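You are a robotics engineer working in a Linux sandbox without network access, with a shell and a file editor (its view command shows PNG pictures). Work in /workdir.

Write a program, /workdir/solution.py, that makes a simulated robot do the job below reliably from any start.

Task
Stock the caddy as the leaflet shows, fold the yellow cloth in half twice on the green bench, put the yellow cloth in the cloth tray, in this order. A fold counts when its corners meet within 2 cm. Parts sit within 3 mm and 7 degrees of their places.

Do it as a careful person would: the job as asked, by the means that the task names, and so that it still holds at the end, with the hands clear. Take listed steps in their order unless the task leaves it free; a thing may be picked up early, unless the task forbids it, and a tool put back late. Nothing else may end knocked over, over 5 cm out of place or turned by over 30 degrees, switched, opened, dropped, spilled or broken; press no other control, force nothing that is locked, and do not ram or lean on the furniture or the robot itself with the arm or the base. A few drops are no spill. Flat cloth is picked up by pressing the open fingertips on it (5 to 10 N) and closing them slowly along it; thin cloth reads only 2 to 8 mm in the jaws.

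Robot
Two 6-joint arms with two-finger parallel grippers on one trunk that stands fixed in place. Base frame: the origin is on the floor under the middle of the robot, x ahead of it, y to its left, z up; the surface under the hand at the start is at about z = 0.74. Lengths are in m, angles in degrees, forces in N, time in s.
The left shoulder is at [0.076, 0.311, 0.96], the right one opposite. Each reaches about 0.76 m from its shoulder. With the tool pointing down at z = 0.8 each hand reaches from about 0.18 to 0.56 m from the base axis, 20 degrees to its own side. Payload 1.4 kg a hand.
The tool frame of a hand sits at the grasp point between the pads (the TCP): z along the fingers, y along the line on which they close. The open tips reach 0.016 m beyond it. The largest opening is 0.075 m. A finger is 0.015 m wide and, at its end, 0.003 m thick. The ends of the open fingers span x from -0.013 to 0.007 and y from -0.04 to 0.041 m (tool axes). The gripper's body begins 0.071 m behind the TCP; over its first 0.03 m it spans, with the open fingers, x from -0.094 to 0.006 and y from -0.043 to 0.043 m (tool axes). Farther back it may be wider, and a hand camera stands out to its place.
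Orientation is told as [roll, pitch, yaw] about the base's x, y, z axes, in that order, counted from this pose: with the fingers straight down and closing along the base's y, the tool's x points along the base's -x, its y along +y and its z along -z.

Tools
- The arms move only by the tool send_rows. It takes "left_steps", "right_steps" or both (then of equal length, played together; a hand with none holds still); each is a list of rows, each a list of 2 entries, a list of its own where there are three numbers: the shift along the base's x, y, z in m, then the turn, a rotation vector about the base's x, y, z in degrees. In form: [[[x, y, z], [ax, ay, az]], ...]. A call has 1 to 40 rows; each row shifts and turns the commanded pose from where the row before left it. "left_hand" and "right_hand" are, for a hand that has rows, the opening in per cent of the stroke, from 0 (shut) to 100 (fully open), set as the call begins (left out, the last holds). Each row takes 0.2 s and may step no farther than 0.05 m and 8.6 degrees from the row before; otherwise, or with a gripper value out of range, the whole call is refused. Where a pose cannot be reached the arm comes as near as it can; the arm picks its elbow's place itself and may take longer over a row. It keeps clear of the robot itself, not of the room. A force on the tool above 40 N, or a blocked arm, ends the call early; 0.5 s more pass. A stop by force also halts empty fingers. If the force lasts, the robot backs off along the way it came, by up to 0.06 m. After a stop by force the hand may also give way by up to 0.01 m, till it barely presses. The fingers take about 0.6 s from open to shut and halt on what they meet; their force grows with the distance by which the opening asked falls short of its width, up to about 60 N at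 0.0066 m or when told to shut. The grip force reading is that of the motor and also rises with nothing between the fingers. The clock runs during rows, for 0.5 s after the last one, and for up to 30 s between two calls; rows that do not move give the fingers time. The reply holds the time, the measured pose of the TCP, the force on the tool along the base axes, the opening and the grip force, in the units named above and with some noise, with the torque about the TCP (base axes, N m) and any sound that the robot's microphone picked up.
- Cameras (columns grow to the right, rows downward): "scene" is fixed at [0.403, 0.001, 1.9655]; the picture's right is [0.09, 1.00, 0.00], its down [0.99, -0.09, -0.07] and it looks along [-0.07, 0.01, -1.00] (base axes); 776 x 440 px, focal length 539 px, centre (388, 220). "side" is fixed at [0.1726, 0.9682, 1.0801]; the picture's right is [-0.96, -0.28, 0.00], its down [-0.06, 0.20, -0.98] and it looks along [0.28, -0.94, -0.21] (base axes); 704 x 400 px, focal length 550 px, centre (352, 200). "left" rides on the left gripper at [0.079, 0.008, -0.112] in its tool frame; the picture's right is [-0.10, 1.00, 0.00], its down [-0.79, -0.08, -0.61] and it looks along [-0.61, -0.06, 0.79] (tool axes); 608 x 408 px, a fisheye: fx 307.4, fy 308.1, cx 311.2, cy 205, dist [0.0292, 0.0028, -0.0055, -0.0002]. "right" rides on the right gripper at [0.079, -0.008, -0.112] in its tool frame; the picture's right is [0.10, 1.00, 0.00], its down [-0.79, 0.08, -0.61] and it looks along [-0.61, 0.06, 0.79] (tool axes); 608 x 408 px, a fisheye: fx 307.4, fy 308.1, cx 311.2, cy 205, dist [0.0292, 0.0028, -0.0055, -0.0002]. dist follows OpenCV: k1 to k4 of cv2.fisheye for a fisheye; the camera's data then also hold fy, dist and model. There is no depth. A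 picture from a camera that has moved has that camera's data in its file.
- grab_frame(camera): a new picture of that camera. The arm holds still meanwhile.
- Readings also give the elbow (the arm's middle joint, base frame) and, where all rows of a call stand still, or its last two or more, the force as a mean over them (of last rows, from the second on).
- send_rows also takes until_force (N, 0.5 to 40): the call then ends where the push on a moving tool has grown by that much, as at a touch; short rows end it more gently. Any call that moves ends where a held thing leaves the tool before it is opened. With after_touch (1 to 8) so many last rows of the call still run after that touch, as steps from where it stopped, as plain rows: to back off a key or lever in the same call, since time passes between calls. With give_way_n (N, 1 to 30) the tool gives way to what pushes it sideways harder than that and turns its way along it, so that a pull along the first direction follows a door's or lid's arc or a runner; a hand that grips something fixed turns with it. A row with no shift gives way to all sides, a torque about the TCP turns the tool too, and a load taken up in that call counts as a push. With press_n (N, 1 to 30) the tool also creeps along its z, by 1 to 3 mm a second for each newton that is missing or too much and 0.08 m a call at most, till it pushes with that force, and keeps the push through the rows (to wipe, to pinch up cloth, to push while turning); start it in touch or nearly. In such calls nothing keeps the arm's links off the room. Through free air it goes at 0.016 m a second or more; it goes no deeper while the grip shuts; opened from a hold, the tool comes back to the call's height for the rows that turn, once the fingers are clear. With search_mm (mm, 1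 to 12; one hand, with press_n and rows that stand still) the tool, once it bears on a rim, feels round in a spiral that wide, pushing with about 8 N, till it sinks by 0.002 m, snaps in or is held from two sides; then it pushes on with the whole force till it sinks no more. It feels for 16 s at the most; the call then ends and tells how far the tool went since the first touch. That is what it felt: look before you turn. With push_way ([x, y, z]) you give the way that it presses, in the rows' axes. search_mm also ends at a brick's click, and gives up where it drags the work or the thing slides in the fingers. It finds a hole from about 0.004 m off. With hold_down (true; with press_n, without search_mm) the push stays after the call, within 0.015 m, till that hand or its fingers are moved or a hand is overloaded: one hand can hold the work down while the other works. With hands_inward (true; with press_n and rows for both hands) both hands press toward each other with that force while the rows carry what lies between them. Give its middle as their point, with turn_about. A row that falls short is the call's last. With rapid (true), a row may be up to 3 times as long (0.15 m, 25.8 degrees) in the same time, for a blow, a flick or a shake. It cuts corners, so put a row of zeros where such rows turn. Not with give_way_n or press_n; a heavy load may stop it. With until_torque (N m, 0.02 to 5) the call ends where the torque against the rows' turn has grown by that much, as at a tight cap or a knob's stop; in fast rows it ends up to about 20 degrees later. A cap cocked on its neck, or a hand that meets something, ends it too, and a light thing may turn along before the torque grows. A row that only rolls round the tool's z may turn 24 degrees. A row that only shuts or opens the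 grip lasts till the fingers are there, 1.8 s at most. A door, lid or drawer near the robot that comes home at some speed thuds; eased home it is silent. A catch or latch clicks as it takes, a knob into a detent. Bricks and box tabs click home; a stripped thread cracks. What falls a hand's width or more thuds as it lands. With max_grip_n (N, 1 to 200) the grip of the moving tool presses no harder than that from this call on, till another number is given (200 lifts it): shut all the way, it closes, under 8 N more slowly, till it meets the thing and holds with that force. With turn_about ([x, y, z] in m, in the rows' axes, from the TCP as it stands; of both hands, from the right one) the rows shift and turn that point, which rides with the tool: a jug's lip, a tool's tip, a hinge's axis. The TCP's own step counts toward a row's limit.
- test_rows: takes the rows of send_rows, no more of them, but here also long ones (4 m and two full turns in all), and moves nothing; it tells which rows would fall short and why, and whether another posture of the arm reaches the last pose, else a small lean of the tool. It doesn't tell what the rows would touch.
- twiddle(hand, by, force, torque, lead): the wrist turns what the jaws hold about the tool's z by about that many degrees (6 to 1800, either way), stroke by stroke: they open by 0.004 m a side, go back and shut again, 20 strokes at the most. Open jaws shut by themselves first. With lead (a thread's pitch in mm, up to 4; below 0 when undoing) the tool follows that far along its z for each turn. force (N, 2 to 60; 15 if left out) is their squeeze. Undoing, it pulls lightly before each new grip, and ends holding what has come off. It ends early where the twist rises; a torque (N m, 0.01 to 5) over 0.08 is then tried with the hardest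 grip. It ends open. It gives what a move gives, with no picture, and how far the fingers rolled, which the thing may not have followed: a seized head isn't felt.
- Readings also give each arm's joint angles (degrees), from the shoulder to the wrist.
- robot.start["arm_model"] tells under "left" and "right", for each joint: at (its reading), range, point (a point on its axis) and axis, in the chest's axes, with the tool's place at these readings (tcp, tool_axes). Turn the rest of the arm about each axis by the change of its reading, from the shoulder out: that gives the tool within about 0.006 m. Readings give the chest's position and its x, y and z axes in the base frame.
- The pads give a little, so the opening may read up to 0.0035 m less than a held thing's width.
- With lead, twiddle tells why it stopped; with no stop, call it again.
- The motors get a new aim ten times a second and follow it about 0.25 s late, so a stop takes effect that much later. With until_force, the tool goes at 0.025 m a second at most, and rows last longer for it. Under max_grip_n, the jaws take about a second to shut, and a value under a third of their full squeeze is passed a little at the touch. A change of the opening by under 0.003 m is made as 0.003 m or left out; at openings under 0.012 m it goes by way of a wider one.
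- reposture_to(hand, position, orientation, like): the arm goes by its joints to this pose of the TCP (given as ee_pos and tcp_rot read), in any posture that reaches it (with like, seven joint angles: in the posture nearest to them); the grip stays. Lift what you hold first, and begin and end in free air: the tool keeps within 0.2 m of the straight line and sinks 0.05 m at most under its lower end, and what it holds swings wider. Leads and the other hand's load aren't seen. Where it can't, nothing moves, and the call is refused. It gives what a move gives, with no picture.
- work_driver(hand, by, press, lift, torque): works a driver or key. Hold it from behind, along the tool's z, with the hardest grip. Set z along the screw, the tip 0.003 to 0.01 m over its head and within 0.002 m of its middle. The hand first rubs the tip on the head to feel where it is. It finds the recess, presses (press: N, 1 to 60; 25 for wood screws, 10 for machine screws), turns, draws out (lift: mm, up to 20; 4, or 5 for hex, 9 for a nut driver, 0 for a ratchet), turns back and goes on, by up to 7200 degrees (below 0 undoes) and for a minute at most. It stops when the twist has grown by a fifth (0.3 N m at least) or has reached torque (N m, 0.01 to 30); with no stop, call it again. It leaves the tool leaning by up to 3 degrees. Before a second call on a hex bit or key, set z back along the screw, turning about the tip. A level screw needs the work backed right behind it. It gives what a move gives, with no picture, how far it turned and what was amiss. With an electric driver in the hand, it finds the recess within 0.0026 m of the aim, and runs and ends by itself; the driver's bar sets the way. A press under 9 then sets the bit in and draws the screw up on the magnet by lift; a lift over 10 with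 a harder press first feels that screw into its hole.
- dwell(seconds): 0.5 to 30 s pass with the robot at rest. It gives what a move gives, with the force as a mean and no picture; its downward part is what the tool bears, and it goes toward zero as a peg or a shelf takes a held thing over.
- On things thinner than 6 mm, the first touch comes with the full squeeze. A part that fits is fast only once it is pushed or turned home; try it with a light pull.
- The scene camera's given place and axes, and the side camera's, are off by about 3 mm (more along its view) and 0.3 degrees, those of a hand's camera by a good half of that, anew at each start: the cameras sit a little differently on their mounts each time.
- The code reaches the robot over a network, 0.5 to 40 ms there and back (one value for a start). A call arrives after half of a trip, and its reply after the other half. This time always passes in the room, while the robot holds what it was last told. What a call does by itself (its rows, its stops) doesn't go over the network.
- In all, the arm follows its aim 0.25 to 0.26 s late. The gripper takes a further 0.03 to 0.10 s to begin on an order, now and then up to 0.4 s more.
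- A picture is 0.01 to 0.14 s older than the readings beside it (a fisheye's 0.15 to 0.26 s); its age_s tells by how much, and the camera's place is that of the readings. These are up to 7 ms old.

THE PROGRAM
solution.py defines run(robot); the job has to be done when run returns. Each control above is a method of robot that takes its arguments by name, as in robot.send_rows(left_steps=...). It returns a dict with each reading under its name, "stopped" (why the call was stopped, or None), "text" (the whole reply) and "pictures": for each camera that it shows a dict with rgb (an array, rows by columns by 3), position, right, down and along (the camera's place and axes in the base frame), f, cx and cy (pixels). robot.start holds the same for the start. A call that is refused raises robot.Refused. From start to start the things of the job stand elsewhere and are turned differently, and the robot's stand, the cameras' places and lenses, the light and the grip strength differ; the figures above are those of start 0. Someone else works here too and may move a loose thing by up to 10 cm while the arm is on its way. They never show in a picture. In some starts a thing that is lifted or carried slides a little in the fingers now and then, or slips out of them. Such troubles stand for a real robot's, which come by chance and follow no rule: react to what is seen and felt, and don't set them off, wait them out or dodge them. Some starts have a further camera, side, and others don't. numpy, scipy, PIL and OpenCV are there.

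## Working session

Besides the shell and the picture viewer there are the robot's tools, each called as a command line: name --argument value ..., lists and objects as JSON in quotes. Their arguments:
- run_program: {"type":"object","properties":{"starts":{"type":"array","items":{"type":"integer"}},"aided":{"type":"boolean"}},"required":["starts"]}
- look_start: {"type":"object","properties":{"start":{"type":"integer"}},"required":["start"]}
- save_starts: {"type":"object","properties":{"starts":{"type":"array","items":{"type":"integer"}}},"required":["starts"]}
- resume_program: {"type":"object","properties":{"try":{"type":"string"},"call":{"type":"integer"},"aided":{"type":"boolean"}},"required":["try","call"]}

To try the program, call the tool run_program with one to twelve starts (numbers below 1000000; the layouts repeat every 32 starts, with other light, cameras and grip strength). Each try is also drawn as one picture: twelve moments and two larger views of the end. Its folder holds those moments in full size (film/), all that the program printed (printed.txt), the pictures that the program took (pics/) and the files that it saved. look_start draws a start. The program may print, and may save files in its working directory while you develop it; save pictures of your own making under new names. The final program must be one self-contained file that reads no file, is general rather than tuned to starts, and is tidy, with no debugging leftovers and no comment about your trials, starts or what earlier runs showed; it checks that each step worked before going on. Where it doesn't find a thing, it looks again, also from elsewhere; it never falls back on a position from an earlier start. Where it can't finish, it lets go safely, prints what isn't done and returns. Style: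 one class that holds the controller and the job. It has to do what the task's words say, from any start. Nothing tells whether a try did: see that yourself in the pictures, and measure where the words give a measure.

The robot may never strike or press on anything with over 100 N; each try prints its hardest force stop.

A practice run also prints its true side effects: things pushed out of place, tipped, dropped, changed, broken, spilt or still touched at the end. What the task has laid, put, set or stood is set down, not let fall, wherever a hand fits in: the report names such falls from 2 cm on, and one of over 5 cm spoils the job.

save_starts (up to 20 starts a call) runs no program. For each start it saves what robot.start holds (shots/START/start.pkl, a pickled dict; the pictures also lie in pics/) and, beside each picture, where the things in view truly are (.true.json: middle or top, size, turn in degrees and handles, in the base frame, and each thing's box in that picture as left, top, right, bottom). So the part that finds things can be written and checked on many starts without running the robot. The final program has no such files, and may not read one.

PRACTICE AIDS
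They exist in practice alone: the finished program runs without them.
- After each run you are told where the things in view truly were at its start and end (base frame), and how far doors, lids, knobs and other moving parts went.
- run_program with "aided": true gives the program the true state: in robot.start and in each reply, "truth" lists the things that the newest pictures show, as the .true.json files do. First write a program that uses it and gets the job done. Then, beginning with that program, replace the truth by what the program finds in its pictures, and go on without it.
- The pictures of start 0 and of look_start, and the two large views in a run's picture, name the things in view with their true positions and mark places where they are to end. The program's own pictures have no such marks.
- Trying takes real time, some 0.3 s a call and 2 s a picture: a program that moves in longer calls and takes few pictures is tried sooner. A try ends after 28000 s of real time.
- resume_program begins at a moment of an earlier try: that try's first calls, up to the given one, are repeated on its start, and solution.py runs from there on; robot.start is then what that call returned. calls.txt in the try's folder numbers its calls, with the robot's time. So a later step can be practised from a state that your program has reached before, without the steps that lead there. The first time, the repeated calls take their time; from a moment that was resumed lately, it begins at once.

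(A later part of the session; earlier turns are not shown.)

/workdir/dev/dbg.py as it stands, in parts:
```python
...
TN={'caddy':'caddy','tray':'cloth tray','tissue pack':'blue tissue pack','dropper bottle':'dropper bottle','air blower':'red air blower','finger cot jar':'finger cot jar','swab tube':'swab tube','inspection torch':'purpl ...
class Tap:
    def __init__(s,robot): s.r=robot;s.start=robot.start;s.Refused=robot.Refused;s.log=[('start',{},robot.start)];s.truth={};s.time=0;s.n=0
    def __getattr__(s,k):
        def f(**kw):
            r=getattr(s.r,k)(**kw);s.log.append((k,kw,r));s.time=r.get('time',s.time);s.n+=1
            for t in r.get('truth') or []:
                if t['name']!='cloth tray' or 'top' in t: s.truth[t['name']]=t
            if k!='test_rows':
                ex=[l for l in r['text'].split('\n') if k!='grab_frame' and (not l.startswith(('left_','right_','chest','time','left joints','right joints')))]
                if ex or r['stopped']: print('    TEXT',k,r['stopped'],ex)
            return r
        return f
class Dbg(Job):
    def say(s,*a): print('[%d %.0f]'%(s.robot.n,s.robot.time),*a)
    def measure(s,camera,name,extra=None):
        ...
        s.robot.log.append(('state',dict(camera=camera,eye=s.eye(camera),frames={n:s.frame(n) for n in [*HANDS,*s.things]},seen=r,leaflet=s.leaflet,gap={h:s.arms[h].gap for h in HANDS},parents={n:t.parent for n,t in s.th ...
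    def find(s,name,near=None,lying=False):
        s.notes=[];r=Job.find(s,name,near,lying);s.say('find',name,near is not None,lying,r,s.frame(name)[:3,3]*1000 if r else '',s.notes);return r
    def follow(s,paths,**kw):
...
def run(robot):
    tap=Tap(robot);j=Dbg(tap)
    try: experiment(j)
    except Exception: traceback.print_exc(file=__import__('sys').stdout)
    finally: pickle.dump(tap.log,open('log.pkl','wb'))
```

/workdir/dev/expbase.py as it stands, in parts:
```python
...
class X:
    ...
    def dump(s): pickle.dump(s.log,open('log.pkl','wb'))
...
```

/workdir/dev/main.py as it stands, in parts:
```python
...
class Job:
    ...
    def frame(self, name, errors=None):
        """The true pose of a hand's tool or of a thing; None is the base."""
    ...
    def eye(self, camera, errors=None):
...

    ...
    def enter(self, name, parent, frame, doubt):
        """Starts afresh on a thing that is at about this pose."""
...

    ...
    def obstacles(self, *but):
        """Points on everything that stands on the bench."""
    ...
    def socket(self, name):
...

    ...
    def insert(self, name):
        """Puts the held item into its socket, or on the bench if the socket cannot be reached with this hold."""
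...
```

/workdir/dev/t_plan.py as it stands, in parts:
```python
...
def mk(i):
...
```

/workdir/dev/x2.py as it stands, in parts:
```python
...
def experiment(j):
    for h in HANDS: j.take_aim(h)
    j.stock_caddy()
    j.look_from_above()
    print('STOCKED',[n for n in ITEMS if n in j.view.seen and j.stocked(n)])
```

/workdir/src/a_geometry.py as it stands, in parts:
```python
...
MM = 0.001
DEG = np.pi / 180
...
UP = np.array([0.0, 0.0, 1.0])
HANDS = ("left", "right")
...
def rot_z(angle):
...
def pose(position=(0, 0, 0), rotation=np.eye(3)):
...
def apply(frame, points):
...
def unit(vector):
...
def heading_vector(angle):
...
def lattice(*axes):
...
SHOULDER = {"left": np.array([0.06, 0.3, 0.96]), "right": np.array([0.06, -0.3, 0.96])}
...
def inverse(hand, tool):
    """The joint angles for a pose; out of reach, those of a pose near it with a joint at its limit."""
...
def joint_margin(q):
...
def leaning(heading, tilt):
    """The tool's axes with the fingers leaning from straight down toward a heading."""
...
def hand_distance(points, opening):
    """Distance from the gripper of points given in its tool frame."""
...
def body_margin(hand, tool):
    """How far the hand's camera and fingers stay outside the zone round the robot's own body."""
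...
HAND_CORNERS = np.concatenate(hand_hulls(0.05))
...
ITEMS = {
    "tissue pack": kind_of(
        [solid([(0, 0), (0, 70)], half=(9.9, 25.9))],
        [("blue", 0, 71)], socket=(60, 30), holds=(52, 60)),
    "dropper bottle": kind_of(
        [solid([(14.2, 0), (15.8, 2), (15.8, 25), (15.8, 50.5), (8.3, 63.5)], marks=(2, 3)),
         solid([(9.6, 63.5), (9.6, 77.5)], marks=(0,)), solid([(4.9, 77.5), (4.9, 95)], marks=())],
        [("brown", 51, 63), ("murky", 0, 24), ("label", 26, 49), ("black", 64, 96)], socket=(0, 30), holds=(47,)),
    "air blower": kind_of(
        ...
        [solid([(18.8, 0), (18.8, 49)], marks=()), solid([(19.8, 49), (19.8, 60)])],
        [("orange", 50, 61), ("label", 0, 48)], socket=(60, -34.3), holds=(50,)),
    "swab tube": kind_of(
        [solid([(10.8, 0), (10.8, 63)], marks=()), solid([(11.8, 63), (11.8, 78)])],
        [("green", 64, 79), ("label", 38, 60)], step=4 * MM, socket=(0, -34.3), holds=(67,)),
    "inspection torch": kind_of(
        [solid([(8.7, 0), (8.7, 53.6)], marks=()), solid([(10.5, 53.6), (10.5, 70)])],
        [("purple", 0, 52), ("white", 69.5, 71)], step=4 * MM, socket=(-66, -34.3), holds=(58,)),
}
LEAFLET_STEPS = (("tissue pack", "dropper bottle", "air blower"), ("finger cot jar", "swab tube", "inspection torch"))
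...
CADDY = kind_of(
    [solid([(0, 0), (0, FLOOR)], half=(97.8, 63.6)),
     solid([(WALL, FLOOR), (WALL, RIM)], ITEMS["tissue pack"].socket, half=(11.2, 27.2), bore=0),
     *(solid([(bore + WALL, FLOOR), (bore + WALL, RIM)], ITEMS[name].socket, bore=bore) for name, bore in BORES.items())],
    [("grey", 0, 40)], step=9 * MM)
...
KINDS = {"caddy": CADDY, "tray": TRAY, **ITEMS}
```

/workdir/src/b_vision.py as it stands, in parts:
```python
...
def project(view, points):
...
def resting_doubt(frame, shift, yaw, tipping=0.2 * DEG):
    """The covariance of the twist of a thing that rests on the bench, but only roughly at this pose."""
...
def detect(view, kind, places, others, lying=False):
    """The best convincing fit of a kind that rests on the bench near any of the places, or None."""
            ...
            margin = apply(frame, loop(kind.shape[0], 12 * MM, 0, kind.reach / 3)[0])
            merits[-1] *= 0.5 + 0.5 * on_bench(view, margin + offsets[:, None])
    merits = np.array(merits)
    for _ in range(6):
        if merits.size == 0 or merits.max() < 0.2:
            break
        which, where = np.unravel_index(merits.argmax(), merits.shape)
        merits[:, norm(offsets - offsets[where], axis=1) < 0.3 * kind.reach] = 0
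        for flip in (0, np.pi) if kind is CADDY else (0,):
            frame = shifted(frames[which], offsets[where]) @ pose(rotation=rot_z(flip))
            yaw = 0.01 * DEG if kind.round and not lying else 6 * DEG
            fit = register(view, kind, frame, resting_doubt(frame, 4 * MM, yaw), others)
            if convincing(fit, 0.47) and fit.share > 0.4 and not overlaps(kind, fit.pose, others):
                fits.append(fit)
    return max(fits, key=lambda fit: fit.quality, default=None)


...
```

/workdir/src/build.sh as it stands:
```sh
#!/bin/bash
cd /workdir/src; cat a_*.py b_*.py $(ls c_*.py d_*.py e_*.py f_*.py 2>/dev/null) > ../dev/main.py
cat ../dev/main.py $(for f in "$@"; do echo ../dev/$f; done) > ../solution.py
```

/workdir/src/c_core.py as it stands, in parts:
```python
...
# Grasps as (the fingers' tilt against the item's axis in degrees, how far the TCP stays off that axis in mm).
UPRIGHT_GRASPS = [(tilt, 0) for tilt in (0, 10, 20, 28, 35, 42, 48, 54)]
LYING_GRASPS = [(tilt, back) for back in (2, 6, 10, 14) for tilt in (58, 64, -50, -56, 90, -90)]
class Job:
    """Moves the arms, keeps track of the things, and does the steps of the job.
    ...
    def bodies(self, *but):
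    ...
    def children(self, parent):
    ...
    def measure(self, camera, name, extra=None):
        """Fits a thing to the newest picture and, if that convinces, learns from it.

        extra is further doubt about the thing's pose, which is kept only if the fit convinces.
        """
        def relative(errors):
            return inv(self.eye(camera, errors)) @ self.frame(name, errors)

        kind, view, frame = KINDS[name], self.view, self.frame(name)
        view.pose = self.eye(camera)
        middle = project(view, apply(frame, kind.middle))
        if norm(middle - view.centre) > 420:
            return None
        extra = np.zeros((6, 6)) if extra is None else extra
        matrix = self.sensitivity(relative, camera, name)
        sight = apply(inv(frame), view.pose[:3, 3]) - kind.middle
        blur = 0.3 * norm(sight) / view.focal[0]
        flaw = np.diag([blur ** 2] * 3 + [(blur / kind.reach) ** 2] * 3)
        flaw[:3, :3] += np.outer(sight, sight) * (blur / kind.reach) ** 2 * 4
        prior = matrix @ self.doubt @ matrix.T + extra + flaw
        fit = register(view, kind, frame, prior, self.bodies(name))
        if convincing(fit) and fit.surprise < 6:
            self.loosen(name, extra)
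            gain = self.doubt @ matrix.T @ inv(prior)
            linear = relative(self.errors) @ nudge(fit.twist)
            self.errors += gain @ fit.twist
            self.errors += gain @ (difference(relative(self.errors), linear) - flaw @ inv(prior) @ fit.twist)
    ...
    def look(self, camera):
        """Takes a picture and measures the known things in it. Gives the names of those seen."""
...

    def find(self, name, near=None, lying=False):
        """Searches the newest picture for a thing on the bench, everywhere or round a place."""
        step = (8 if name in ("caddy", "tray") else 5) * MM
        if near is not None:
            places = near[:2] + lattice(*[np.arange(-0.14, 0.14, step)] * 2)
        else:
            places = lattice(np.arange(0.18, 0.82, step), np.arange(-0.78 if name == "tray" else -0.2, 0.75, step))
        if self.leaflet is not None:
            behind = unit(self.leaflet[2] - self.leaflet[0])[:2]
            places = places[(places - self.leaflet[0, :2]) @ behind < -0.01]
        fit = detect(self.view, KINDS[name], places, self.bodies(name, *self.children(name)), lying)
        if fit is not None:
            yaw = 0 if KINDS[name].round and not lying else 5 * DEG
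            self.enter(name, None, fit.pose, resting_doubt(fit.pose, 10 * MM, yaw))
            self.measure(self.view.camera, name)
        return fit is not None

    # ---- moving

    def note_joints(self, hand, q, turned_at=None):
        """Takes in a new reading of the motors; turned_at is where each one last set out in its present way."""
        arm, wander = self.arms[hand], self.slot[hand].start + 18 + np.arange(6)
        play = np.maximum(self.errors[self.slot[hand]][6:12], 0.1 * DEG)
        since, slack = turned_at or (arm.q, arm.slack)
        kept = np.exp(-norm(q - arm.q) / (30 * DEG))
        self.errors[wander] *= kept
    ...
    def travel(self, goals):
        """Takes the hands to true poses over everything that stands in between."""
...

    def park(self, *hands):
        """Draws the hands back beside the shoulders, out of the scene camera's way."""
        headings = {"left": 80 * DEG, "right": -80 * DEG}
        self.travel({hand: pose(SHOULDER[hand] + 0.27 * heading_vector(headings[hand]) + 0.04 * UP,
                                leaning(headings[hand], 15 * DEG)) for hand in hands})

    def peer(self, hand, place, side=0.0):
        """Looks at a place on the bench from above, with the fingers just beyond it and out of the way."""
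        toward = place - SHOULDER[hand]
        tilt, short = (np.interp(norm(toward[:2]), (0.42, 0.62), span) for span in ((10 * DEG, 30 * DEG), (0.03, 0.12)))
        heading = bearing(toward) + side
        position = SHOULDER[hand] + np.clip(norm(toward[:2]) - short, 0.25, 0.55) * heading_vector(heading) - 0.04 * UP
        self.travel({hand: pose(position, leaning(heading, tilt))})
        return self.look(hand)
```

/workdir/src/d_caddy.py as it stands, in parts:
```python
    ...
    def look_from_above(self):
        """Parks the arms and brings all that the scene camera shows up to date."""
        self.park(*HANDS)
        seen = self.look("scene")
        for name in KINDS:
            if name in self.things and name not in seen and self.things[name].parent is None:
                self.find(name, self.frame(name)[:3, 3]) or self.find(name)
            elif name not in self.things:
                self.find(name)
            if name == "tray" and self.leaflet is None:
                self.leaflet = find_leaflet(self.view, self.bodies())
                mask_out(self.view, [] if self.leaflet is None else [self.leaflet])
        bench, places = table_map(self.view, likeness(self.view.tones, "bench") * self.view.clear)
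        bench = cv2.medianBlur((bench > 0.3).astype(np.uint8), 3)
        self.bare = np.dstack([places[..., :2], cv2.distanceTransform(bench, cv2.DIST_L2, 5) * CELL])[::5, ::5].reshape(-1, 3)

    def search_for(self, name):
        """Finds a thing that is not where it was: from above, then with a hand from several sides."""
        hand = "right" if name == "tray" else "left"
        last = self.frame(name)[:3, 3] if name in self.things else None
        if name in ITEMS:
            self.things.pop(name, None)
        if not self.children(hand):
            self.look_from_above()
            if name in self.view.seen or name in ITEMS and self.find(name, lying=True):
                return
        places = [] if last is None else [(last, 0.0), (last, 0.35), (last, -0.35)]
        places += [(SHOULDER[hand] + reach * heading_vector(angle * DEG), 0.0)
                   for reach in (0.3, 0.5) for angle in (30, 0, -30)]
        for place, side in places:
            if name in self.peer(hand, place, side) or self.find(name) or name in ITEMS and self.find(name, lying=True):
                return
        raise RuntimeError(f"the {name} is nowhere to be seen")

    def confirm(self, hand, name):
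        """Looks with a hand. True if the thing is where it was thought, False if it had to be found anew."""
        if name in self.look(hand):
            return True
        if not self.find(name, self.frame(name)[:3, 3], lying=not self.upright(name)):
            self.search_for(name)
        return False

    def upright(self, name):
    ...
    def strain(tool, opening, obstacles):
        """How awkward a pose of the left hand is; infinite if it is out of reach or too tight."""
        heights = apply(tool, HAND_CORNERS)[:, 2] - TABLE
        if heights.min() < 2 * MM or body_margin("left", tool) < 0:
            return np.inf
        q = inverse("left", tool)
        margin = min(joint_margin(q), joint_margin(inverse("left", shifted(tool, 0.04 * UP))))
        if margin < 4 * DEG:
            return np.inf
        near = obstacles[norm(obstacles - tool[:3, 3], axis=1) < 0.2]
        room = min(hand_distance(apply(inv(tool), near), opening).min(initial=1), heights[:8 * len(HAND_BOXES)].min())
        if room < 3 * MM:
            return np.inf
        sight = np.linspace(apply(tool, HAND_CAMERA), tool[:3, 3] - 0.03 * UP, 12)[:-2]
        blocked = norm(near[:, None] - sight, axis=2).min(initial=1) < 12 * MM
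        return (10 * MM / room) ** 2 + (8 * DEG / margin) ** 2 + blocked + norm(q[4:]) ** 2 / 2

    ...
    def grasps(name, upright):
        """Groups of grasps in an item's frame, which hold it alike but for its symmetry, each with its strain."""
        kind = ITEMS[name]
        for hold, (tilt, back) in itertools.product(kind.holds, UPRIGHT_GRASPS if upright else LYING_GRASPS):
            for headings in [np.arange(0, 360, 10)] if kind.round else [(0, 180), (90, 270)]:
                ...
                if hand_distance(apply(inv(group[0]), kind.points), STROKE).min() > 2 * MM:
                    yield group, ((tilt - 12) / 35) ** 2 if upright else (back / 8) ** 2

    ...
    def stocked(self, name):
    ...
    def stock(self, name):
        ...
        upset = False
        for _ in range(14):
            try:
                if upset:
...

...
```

View /workdir/v/a.png

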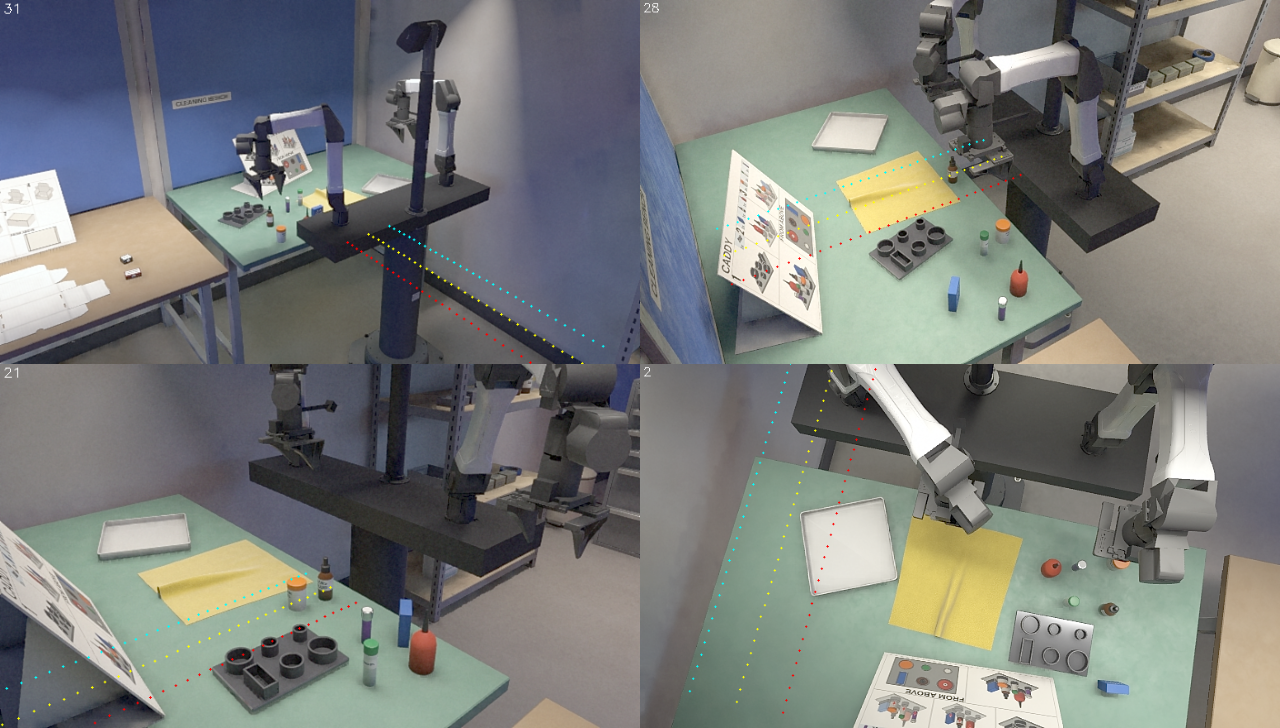

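```bash
cd /workdir/dev; cat > t_far.py <<'E'
from t_plan import *
np.set_printoptions(precision=3,suppress=True)
for h,hd in (('right',-52),('left',80)):
    T=pose(SHOULDER[h]+.23*heading_vector(hd*DEG)+.02*UP,leaning(hd*DEG,10*DEG));print(inverse(h,T)/DEG,body_margin(h,T),apply(T,HAND_CORNERS).min(0),apply(T,HAND_CORNERS).max(0))
j,v=mk(10)
for n in LEAFLET_STEPS[0]: j.enter(n,'caddy',j.socket(n),np.eye(6)*1e-8)
n='inspection torch';ob=j.obstacles(n);S=j.socket(n);print(S[:3,3],norm(S[:2,3]-SHOULDER['left'][:2]))
for hold in (52,58,62,66,70):
  for back in (0,5,10):
    out=[]
    for tilt in range(30,76,4):
        best=(-1,0)
        for hd in range(0,360,5):
            T=S@pose((hold*UP-back*heading_vector(hd*DEG))*MM,leaning(hd*DEG,tilt*DEG));q=inverse('left',T)
            if joint_margin(q)<4*DEG: continue
            best=max(best,(hand_distance(apply(inv(T),ob[norm(ob-T[:3,3],axis=1)<.2]),.029).min(),hd))
        out.append('%5.1f'%(best[0]*1000) if best[0]>-1 else '    -')
    print(hold,back,*out)
E
python t_far.py; python - <<'E'
import sys;sys.path.insert(0,'/workdir/dev')
from t_plan import *
for i in range(32):
    j,v=mk(i);print(i,np.round([norm(j.socket(n)[:2,3]-SHOULDER['left'][:2]) for n in ITEMS],2),np.round([norm(j.frame(n)[:2,3]-SHOULDER['left'][:2]) for n in ITEMS],2))
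E
```

```text
[-52.     -8.846  21.85   66.996   0.      0.   ] 0.017751591613339376 [ 0.117 -0.58   0.963] [ 0.294 -0.38   1.206]
[80.    -8.846 21.85  66.996 -0.    -0.   ] 0.01775159161333935 [0.046 0.412 0.963] [0.164 0.62  1.206]
[0.686 0.165 0.75 ] 0.640361193968074
52 0     -     -   4.2  -2.0  -8.2  -6.2  -2.3   1.6   0.7   2.8   2.5   2.4
52 5     -     -   0.3  -5.7 -10.1  -5.9  -2.0   2.2   1.8   4.5   4.3   3.5
52 10     -     -  -3.7  -9.4  -5.1  -1.0   0.9   3.3   2.0   6.3   5.7   5.4
58 0     -     -   7.9   2.0  -3.9  -5.9  -2.0   2.9   4.5   5.7   5.1   3.4
58 5     -     -   4.0  -1.7  -7.4  -4.1   0.6   5.7   4.5   7.0   5.7   4.9
58 10     -     -   0.0  -5.4  -4.3  -0.3   4.6   6.0   4.8   7.7   7.1   6.9
62 0     -     -  10.4   4.7  -1.0  -5.1  -1.1   4.6   6.3   7.9   6.5   5.5
62 5     -     -   6.4   1.0  -4.5  -1.5   2.9   8.6   7.0   8.6   7.7   6.7
62 10     -     -   2.5  -2.7  -1.5   2.3   7.0   8.2   7.3   9.8   8.8   7.8
66 0     -     -     -   7.4   1.8  -2.8   1.2   2.4   8.1  10.6   9.0   7.4
66 5     -     -   8.9   3.6  -1.6   1.0   5.3  10.6   9.9  10.9   9.6   8.4
66 10     -     -   5.0  -0.1  -0.3   4.3   8.7  11.0   9.7  11.6  10.6   9.9
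70 0     -     -     -  10.0   4.7  -0.2   3.6   4.6   9.9  13.5  11.9  10.2
70 5     -     -  11.4   6.3   1.2   3.6   7.6  12.7  12.8  13.5  12.2  10.8
70 10     -     -   7.4   2.6  -0.0   4.6   9.2  13.7  12.6  13.8  12.8  11.6
0 [0.4  0.43 0.46 0.46 0.48 0.51] [0.26 0.29 0.29 0.39 0.23 0.3 ]
1 [0.47 0.47 0.48 0.53 0.53 0.54] [0.33 0.41 0.3  0.35 0.42 0.29]
2 [0.52 0.52 0.52 0.46 0.45 0.46] [0.58 0.4  0.31 0.29 0.38 0.29]
3 [0.47 0.46 0.47 0.53 0.53 0.53] [0.42 0.32 0.5  0.3  0.37 0.39]
4 [0.54 0.49 0.43 0.52 0.46 0.4 ] [0.4  0.48 0.27 0.27 0.22 0.39]
5 [0.58 0.54 0.5  0.63 0.59 0.55] [0.32 0.38 0.41 0.36 0.55 0.35]
6 [0.55 0.49 0.43 0.57 0.51 0.45] [0.36 0.32 0.25 0.24 0.46 0.38]
7 [0.48 0.48 0.5  0.55 0.55 0.56] [0.44 0.33 0.4  0.36 0.27 0.26]
8 [0.39 0.37 0.35 0.45 0.43 0.42] [0.38 0.21 0.27 0.27 0.17 0.19]
9 [0.54 0.54 0.53 0.48 0.47 0.47] [0.27 0.31 0.29 0.49 0.22 0.39]
10 [0.6  0.58 0.58 0.66 0.65 0.64] [0.45 0.36 0.45 0.35 0.42 0.49]
11 [0.51 0.45 0.39 0.53 0.47 0.42] [0.29 0.28 0.36 0.23 0.19 0.22]
12 [0.57 0.51 0.44 0.58 0.53 0.47] [0.37 0.29 0.43 0.25 0.27 0.32]
13 [0.53 0.5  0.47 0.48 0.44 0.41] [0.23 0.44 0.32 0.38 0.38 0.31]
14 [0.5  0.49 0.49 0.44 0.42 0.42] [0.56 0.54 0.27 0.39 0.36 0.28]
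15 [0.53 0.51 0.49 0.59 0.57 0.55] [0.39 0.37 0.3  0.27 0.3  0.35]
16 [0.5  0.53 0.57 0.44 0.48 0.52] [0.3  0.34 0.22 0.38 0.45 0.29]
17 [0.55 0.49 0.43 0.56 0.5  0.44] [0.29 0.35 0.29 0.39 0.37 0.32]
18 [0.57 0.51 0.45 0.58 0.52 0.45] [0.33 0.3  0.28 0.23 0.38 0.44]
19 [0.67 0.67 0.68 0.61 0.61 0.61] [0.48 0.39 0.37 0.53 0.44 0.4 ]
20 [0.57 0.56 0.56 0.63 0.62 0.62] [0.33 0.45 0.39 0.28 0.38 0.49]
21 [0.61 0.55 0.48 0.6  0.54 0.48] [0.35 0.35 0.41 0.41 0.49 0.39]
22 [0.59 0.53 0.47 0.58 0.52 0.46] [0.5  0.4  0.4  0.31 0.36 0.34]
23 [0.67 0.65 0.64 0.61 0.59 0.57] [0.48 0.34 0.48 0.42 0.45 0.35]
24 [0.45 0.46 0.48 0.52 0.52 0.54] [0.51 0.61 0.35 0.29 0.44 0.37]
25 [0.51 0.45 0.39 0.52 0.46 0.39] [0.27 0.43 0.3  0.44 0.34 0.21]
26 [0.47 0.48 0.5  0.41 0.42 0.44] [0.31 0.25 0.42 0.28 0.47 0.29]
27 [0.47 0.52 0.58 0.44 0.5  0.56] [0.27 0.27 0.22 0.3  0.36 0.35]
28 [0.52 0.47 0.42 0.56 0.51 0.46] [0.46 0.42 0.31 0.24 0.31 0.41]
29 [0.54 0.51 0.48 0.48 0.45 0.42] [0.33 0.28 0.48 0.21 0.37 0.29]
30 [0.46 0.52 0.59 0.48 0.54 0.6 ] [0.38 0.34 0.23 0.31 0.42 0.46]
31 [0.47 0.46 0.47 0.53 0.53 0.53] [0.24 0.34 0.18 0.24 0.42 0.39]
```

```bash
cd /workdir/src; python - <<'E'
p='b_vision.py';s=open(p).read()
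old=s[s.index("        for flip in (0, np.pi) if kind is CADDY"):s.index("            yaw = 0.01 * DEG if kind.round")]
s=s.replace(old,'''        for spin in (0, 180) if kind is CADDY else (0,) if large or kind.round else (0, -15, 15, -30, 30):
            frame = pose(offsets[where], rot_z(spin * DEG)) @ frames[which]
''')
open(p,'w').write(s)

p='c_core.py';s=open(p).read()
s=s.replace('''        middle = project(view, apply(frame, kind.middle))
        if norm(middle - view.centre) > 420:
            return None
''','''        sight = apply(inv(frame), view.pose[:3, 3]) - kind.middle
        if norm(project(view, apply(frame, kind.middle)) - view.centre) > 420 or camera in HANDS and norm(sight) > 0.42:
            return None
''')
s=s.replace('''        sight = apply(inv(frame), view.pose[:3, 3]) - kind.middle
        blur''','''        blur''')
old=s[s.index("    def find(self"):s.index("    # ---- moving")]
s=s.replace(old,'''    def find(self, name, within=None, lying=False, better_than=0.0):
        """Searches the newest picture for a thing on the bench: everywhere, or within a distance of its last place."""
        step = (8 if name in ("caddy", "tray") else 5) * MM
        if within is not None:
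            places = apply(self.frame(name), KINDS[name].middle)[:2] + lattice(*[np.arange(-within, within, step)] * 2)
        else:
            places = lattice(np.arange(0.18, 0.82, step), np.arange(-0.78 if name == "tray" else -0.2, 0.75, step))
        if self.leaflet is not None:
            behind = unit(self.leaflet[2] - self.leaflet[0])[:2]
            places = places[(places - self.leaflet[0, :2]) @ behind < -0.01]
        fit = detect(self.view, KINDS[name], places, self.bodies(name, *self.children(name)), lying)
        if fit is None or fit.quality < better_than:
            return False
        yaw = 0 if KINDS[name].round and not lying else 5 * DEG
        self.enter(name, None, fit.pose, resting_doubt(fit.pose, 10 * MM, yaw))
        self.measure(self.view.camera, name)
        return True

''')
old=s[s.index("    def park(self"):s.index("    def peer(self")]
s=s.replace(old,'''    def park(self, *hands):
        """Draws the hands back beside the shoulders: out of the scene camera's way, yet clear of the wall on the right."""
        headings = {"left": 80 * DEG, "right": -52 * DEG}
        self.travel({hand: pose(SHOULDER[hand] + 0.23 * heading_vector(headings[hand]) + 0.02 * UP,
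                                leaning(headings[hand], 10 * DEG)) for hand in hands})

''')
s=s.replace("(0, 10, 20, 28, 35, 42, 48, 54)]","(10, 0, 16, 22, 28, 32, 36, 40, 44, 48, 54)]")
open(p,'w').write(s)

p='d_caddy.py';s=open(p).read()
s=s.replace("self.find(name, self.frame(name)[:3, 3]) or self.find(name)","self.find(name, within=0.14) or self.find(name)")
s=s.replace('''        if name in self.look(hand):
            return True
        if not self.find(name, self.frame(name)[:3, 3], lying=not self.upright(name)):
''','''        lying = not self.upright(name)
        if name in self.look(hand):
            quality = self.view.seen[name].quality
            return name not in ITEMS or quality > 0.7 or not self.find(name, 0.015, lying, better_than=quality + 0.1)
        if not self.find(name, 0.14, lying):
''')
s=s.replace("for angle in (30, 0, -30)]","for angle in (30, 0, -20 if hand == \"right\" else -30)]")
s=s.replace("if margin < 4 * DEG:","if margin < 1.5 * DEG:").replace("if room < 3 * MM:","if room < MM:")
s=s.replace("yield group, ((tilt - 12) / 35) ** 2 if upright else (back / 8) ** 2","yield group, (((tilt - 12) / 35) ** 2 if upright else (back / 8) ** 2) + abs(hold - kind.holds[0]) / 8")
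open(p,'w').write(s)
p='a_geometry.py';s=open(p).read()
s=s.replace("holds=(52, 60)","holds=(54, 60, 66)").replace("holds=(47,)","holds=(47, 52)").replace("holds=(50,)","holds=(50, 56)").replace("holds=(67,)","holds=(67, 73)").replace("holds=(58,)","holds=(58, 65)")
open(p,'w').write(s)
p='../dev/dbg.py';s=open(p).read()
s=s.replace('''def find(s,name,near=None,lying=False):
        s.notes=[];r=Job.find(s,name,near,lying);s.say('find',name,near is not None,lying,r''','''def find(s,name,*a,**k):
        s.notes=[];r=Job.find(s,name,*a,**k);s.say('find',name,a,k,r''')
open(p,'w').write(s)
E
./build.sh dbg.py x2.py; cd ../dev; python t_plan.py "range(32)" | cut -c1-125; python t_det.py scene "[5,11,17,18,25]" | cut -c1-100
```

```text
 0 2.0  | air   1.5 t16 | dro   1.4 t10 | tis   1.4 t 0 | ins   0.5 t16 | swa   0.4 t16 | fin   1.5 t10 [[0.66, 0.29], [0.62,
 1 1.7  | air   1.6 t10 | dro   1.5 t10 | tis   0.6 t16 | ins   0.6 t22 | swa   0.4 t22 | fin   1.9 t32 [[0.79, 0.51], [0.67,
 2 1.9  | tis  14.3 t32 | air   1.6 t16 | dro   1.5 t16 | fin   1.1 t16 | ins   0.5 t16 | swa   0.4 t16 [[0.63, 0.32], [0.66,
 3 1.9  | tis   1.0 t16 | air   1.3 t16 | dro   1.7 t16 | fin   1.3 t22 | ins   0.7 t22 | swa   0.6 t22 [[0.78, 0.49], [0.82,
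 4 1.6  | tis   0.9 t22 | dro   1.5 t16 | air   1.3 t16 | fin   2.1 t32 | swa   0.6 t10 | ins   0.4 t16 [[0.64, 0.33], [0.75,
 5 1.2  | tis   1.9 t36 | dro   1.6 t22 | air   1.3 t16 | fin   3.1 t44 | swa   0.9 t32 | ins   0.6 t22 [[0.85, 0.22], [0.82,
 6 1.6  | tis   1.2 t22 | dro   1.4 t16 | air   1.3 t16 | fin   2.7 t28 | swa   0.5 t16 | ins   0.5 t16 [[0.75, 0.13], [0.81,
 7 1.6  | air   1.3 t16 | dro   1.7 t16 | tis   1.7 t10 | ins   1.5 t28 | swa   0.6 t22 | fin   1.9 t32 [[0.67, 0.37], [0.73,
 8 2.2  | tis   1.3 t10 | dro   1.6 t 0 | air   1.2 t10 | fin   1.1 t10 | swa   1.2 t10 | ins   0.8 t 0 [[0.72, 0.35], [0.66,
 9 1.5  | tis   1.2 t22 | dro   1.6 t22 | air   1.5 t22 | fin   1.1 t16 | swa   0.6 t10 | ins   0.5 t22 [[0.74, 0.33], [0.71,
10 1.1  | tis   2.1 t32 | dro   1.8 t32 | air   1.8 t28 | fin   3.9 t48 | swa   2.4 t44 | ins   5.7 t40 [[0.9, 0.36], [0.78, 
11 1.7  | tis   0.8 t16 | dro   1.5 t10 | air   1.2 t16 | fin   1.7 t16 | swa   0.8 t10 | ins   0.7 t16 [[0.7, 0.36], [0.71, 
12 1.4  | tis   1.5 t28 | dro   1.5 t16 | air   1.2 t16 | fin   3.6 t32 | swa   0.6 t22 | ins   0.5 t16 [[0.72, 0.33], [0.7, 
13 2.0  | tis   2.0 t22 | dro   1.5 t16 | air   1.5 t10 | fin   1.2 t16 | swa   0.4 t16 | ins   0.5 t22 [[0.7, 0.21], [0.65, 
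14 1.7  | tis   2.1 t28 | dro   1.6 t22 | air   1.3 t16 | fin   1.1 t16 | swa   0.3 t16 | ins   0.5 t16 [[0.69, 0.38], [0.69,
15 1.5  | tis   1.6 t22 | dro   1.8 t16 | air   1.3 t16 | fin   2.0 t28 | swa   0.8 t28 | ins   0.7 t22 [[0.75, 0.25], [0.71,
16 1.5  | air   2.2 t28 | dro   1.9 t16 | tis   1.2 t16 | ins   0.6 t22 | swa   0.4 t22 | fin   1.3 t16 [[0.76, 0.22], [0.72,
17 1.5  | tis   inf t-1 | dro   1.4 t16 | air   1.2 t16 | fin   2.4 t28 | swa   0.4 t16 | ins   0.5 t16 [[0.76, 0.27], [0.72,
18 1.4  | tis   1.2 t28 | dro   1.7 t16 | air   1.2 t16 | fin   5.1 t32 | swa   0.5 t22 | ins   0.5 t22 [[0.78, 0.33], [0.71,
19 0.7  | air   3.6 t54 | dro   4.0 t54 | tis   inf t-1 | ins   1.0 t36 | swa   0.8 t36 | fin   1.9 t32 [[0.9, 0.39], [0.86, 
20 1.2  | tis   0.9 t28 | dro   1.7 t28 | air   1.6 t28 | fin   3.2 t40 | swa   1.2 t40 | ins   3.0 t36 [[0.76, 0.27], [0.76,
21 1.5  | tis   2.7 t36 | dro   1.7 t22 | air   1.3 t16 | fin   4.2 t44 | swa   0.5 t22 | ins   0.5 t22 [[0.8, 0.33], [0.78, 
22 1.4  | tis   1.1 t32 | dro   1.6 t22 | air   1.2 t16 | fin   4.4 t40 | swa   0.4 t22 | ins   0.4 t16 [[0.73, 0.31], [0.71,
23 0.8  | tis   inf t-1 | dro   3.5 t44 | air   2.2 t40 | fin   1.8 t32 | swa   0.8 t32 | ins   0.7 t28 [[0.79, 0.27], [0.77,
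24 1.6  | air   1.4 t16 | dro   1.9 t36 | tis   2.0 t16 | ins   0.6 t22 | swa   0.3 t22 | fin   1.5 t16 [[0.86, 0.3], [0.79, 
25 2.0  | tis   1.5 t16 | dro   1.4 t16 | air   1.6 t16 | fin   1.5 t16 | swa   0.3 t16 | ins   0.8 t10 [[0.67, 0.57], [0.64,
26 1.8  | air   1.3 t16 | dro   1.6 t16 | tis   1.5 t10 | ins   0.5 t22 | swa   0.3 t16 | fin   1.2 t16 [[0.64, 0.43], [0.65,
27 1.5  | air   2.4 t28 | dro   1.6 t22 | tis   1.2 t10 | ins   0.7 t28 | swa   0.3 t16 | fin   1.8 t16 [[0.7, 0.31], [0.7, -
28 1.5  | tis   1.3 t16 | dro   1.4 t16 | air   1.3 t16 | fin   2.2 t28 | swa   0.6 t16 | ins   0.4 t16 [[0.82, 0.27], [0.72,
29 1.7  | tis   1.5 t22 | dro   1.5 t16 | air   1.3 t16 | fin   1.6 t16 | swa   0.4 t16 | ins   0.5 t22 [[0.68, 0.39], [0.66,
30 1.4  | air   2.2 t32 | dro   1.6 t22 | tis   1.1 t10 | ins   1.0 t36 | swa   0.3 t22 | fin   2.1 t32 [[0.72, 0.33], [0.74,
31 1.5  | air   2.0 t10 | tis   1.4 t10 | dro   1.4 t16 | ins   0.6 t22 | fin   1.5 t16 | swa   0.5 t22 [[0.65, 0.32], [0.78,
 5 2.9  | cad   7    0 0.80 0.80 | tra   7    0 0.68 0.67 | tis   6    1 0.95 0.94 | dro   5    0 0.
11 3.0  | cad   7    0 0.84 0.83 | tra   5    0 0.82 0.81 | tis   3!  25 0.79 0.60 | dro            
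17 3.1  | cad  10    0 0.83 0.83 | tra  14    0 0.63 0.61 | tis  10   -1 0.87 0.87 | dro  10    0 0.
18 3.4  | cad   1    0 0.72 0.72 | tra ------------------ | tis   1!  17 0.85 0.84 | dro            
25 3.4  | cad   4    0 0.78 0.78 | tra                    | tis   4   -6 0.85 0.84 | dro   4    0 0.
```

```bash
cd /workdir/runs; for d in 011* 012*; do echo $d $(stat -c %y $d/solution.py | cut -c12-19) first $(stat -c %y $(ls -tr $d/pics/* | head -1) | cut -c12-19) last $(stat -c %y $(ls -t $d/pics/* | head -1) | cut -c12-19) $(stat -c %y $d/film.png | cut -c12-19) $(ls $d/pics | wc -l); done; stat -c %y ../src/d_caddy.py ../dev/x2.py; du -sh /workdir/runs; df -h /workdir | tail -1
```

```text
011_start0 20:23:43 first 00:00:00 last 00:00:00 00:00:00 248
012_start0 20:41:28 first 00:00:00 last 00:00:00 00:00:00 136
012_start10 20:41:28 first 00:00:00 last 00:00:00 00:00:00 322
012_start17 20:41:29 first 00:00:00 last 00:00:00 00:00:00 602
012_start2 20:41:28 first 00:00:00 last 00:00:00 00:00:00 8
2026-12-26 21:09:33.251968376 +0000
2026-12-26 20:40:39.230967999 +0000
954M	/workdir/runs
/dev/vda        252G  2.7G   79G   4% /
```

```bash
cd /workdir/dev; python - <<'E'
p='dbg.py';s=open(p).read()
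s=s.replace("class Tap:","""LOG=[]
_print=print
def note(*a): LOG.append(' '.join(map(str,a)))
def print(*a,**k): note('PRINT',*a);_print(*[str(x)[:150] for x in a])
class Tap:""")
s=s.replace("if ex or r['stopped']: print('    TEXT'","if ex or r['stopped']: note('    TEXT'")
s=s.replace("def say(s,*a): print(","def say(s,*a): note(")
s=s.replace("except Exception: traceback.print_exc(file=__import__('sys').stdout)","except Exception as e: note(traceback.format_exc());_print('EXC',repr(e)[:200])")
s=s.replace("finally: pickle.dump(tap.log,open('log.pkl','wb'))","finally: pickle.dump(tap.log,open('log.pkl','wb'));open('log.txt','w').write('\\n'.join(LOG)+'\\n')")
open(p,'w').write(s)
p='x2.py';s=open(p).read()
s=s.replace("print('STOCKED',[n for n in ITEMS if n in j.view.seen and j.stocked(n)])","print('STOCKED',sum(n in j.view.seen and j.stocked(n) for n in ITEMS))")
open(p,'w').write(s)
E
sed -i 's/        for _ in range(14):/        for _ in range(8):/; s/        for _ in range(8):\n            if norm(lower/XX/' ../src/d_caddy.py; cd ../src; ./build.sh dbg.py x2.py; python -c "import sys;sys.path.insert(0,'/workdir');import solution"; rm -rf /workdir/runs/00[3-8]*/pics /workdir/__pycache__
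```

```text
(no output)
```

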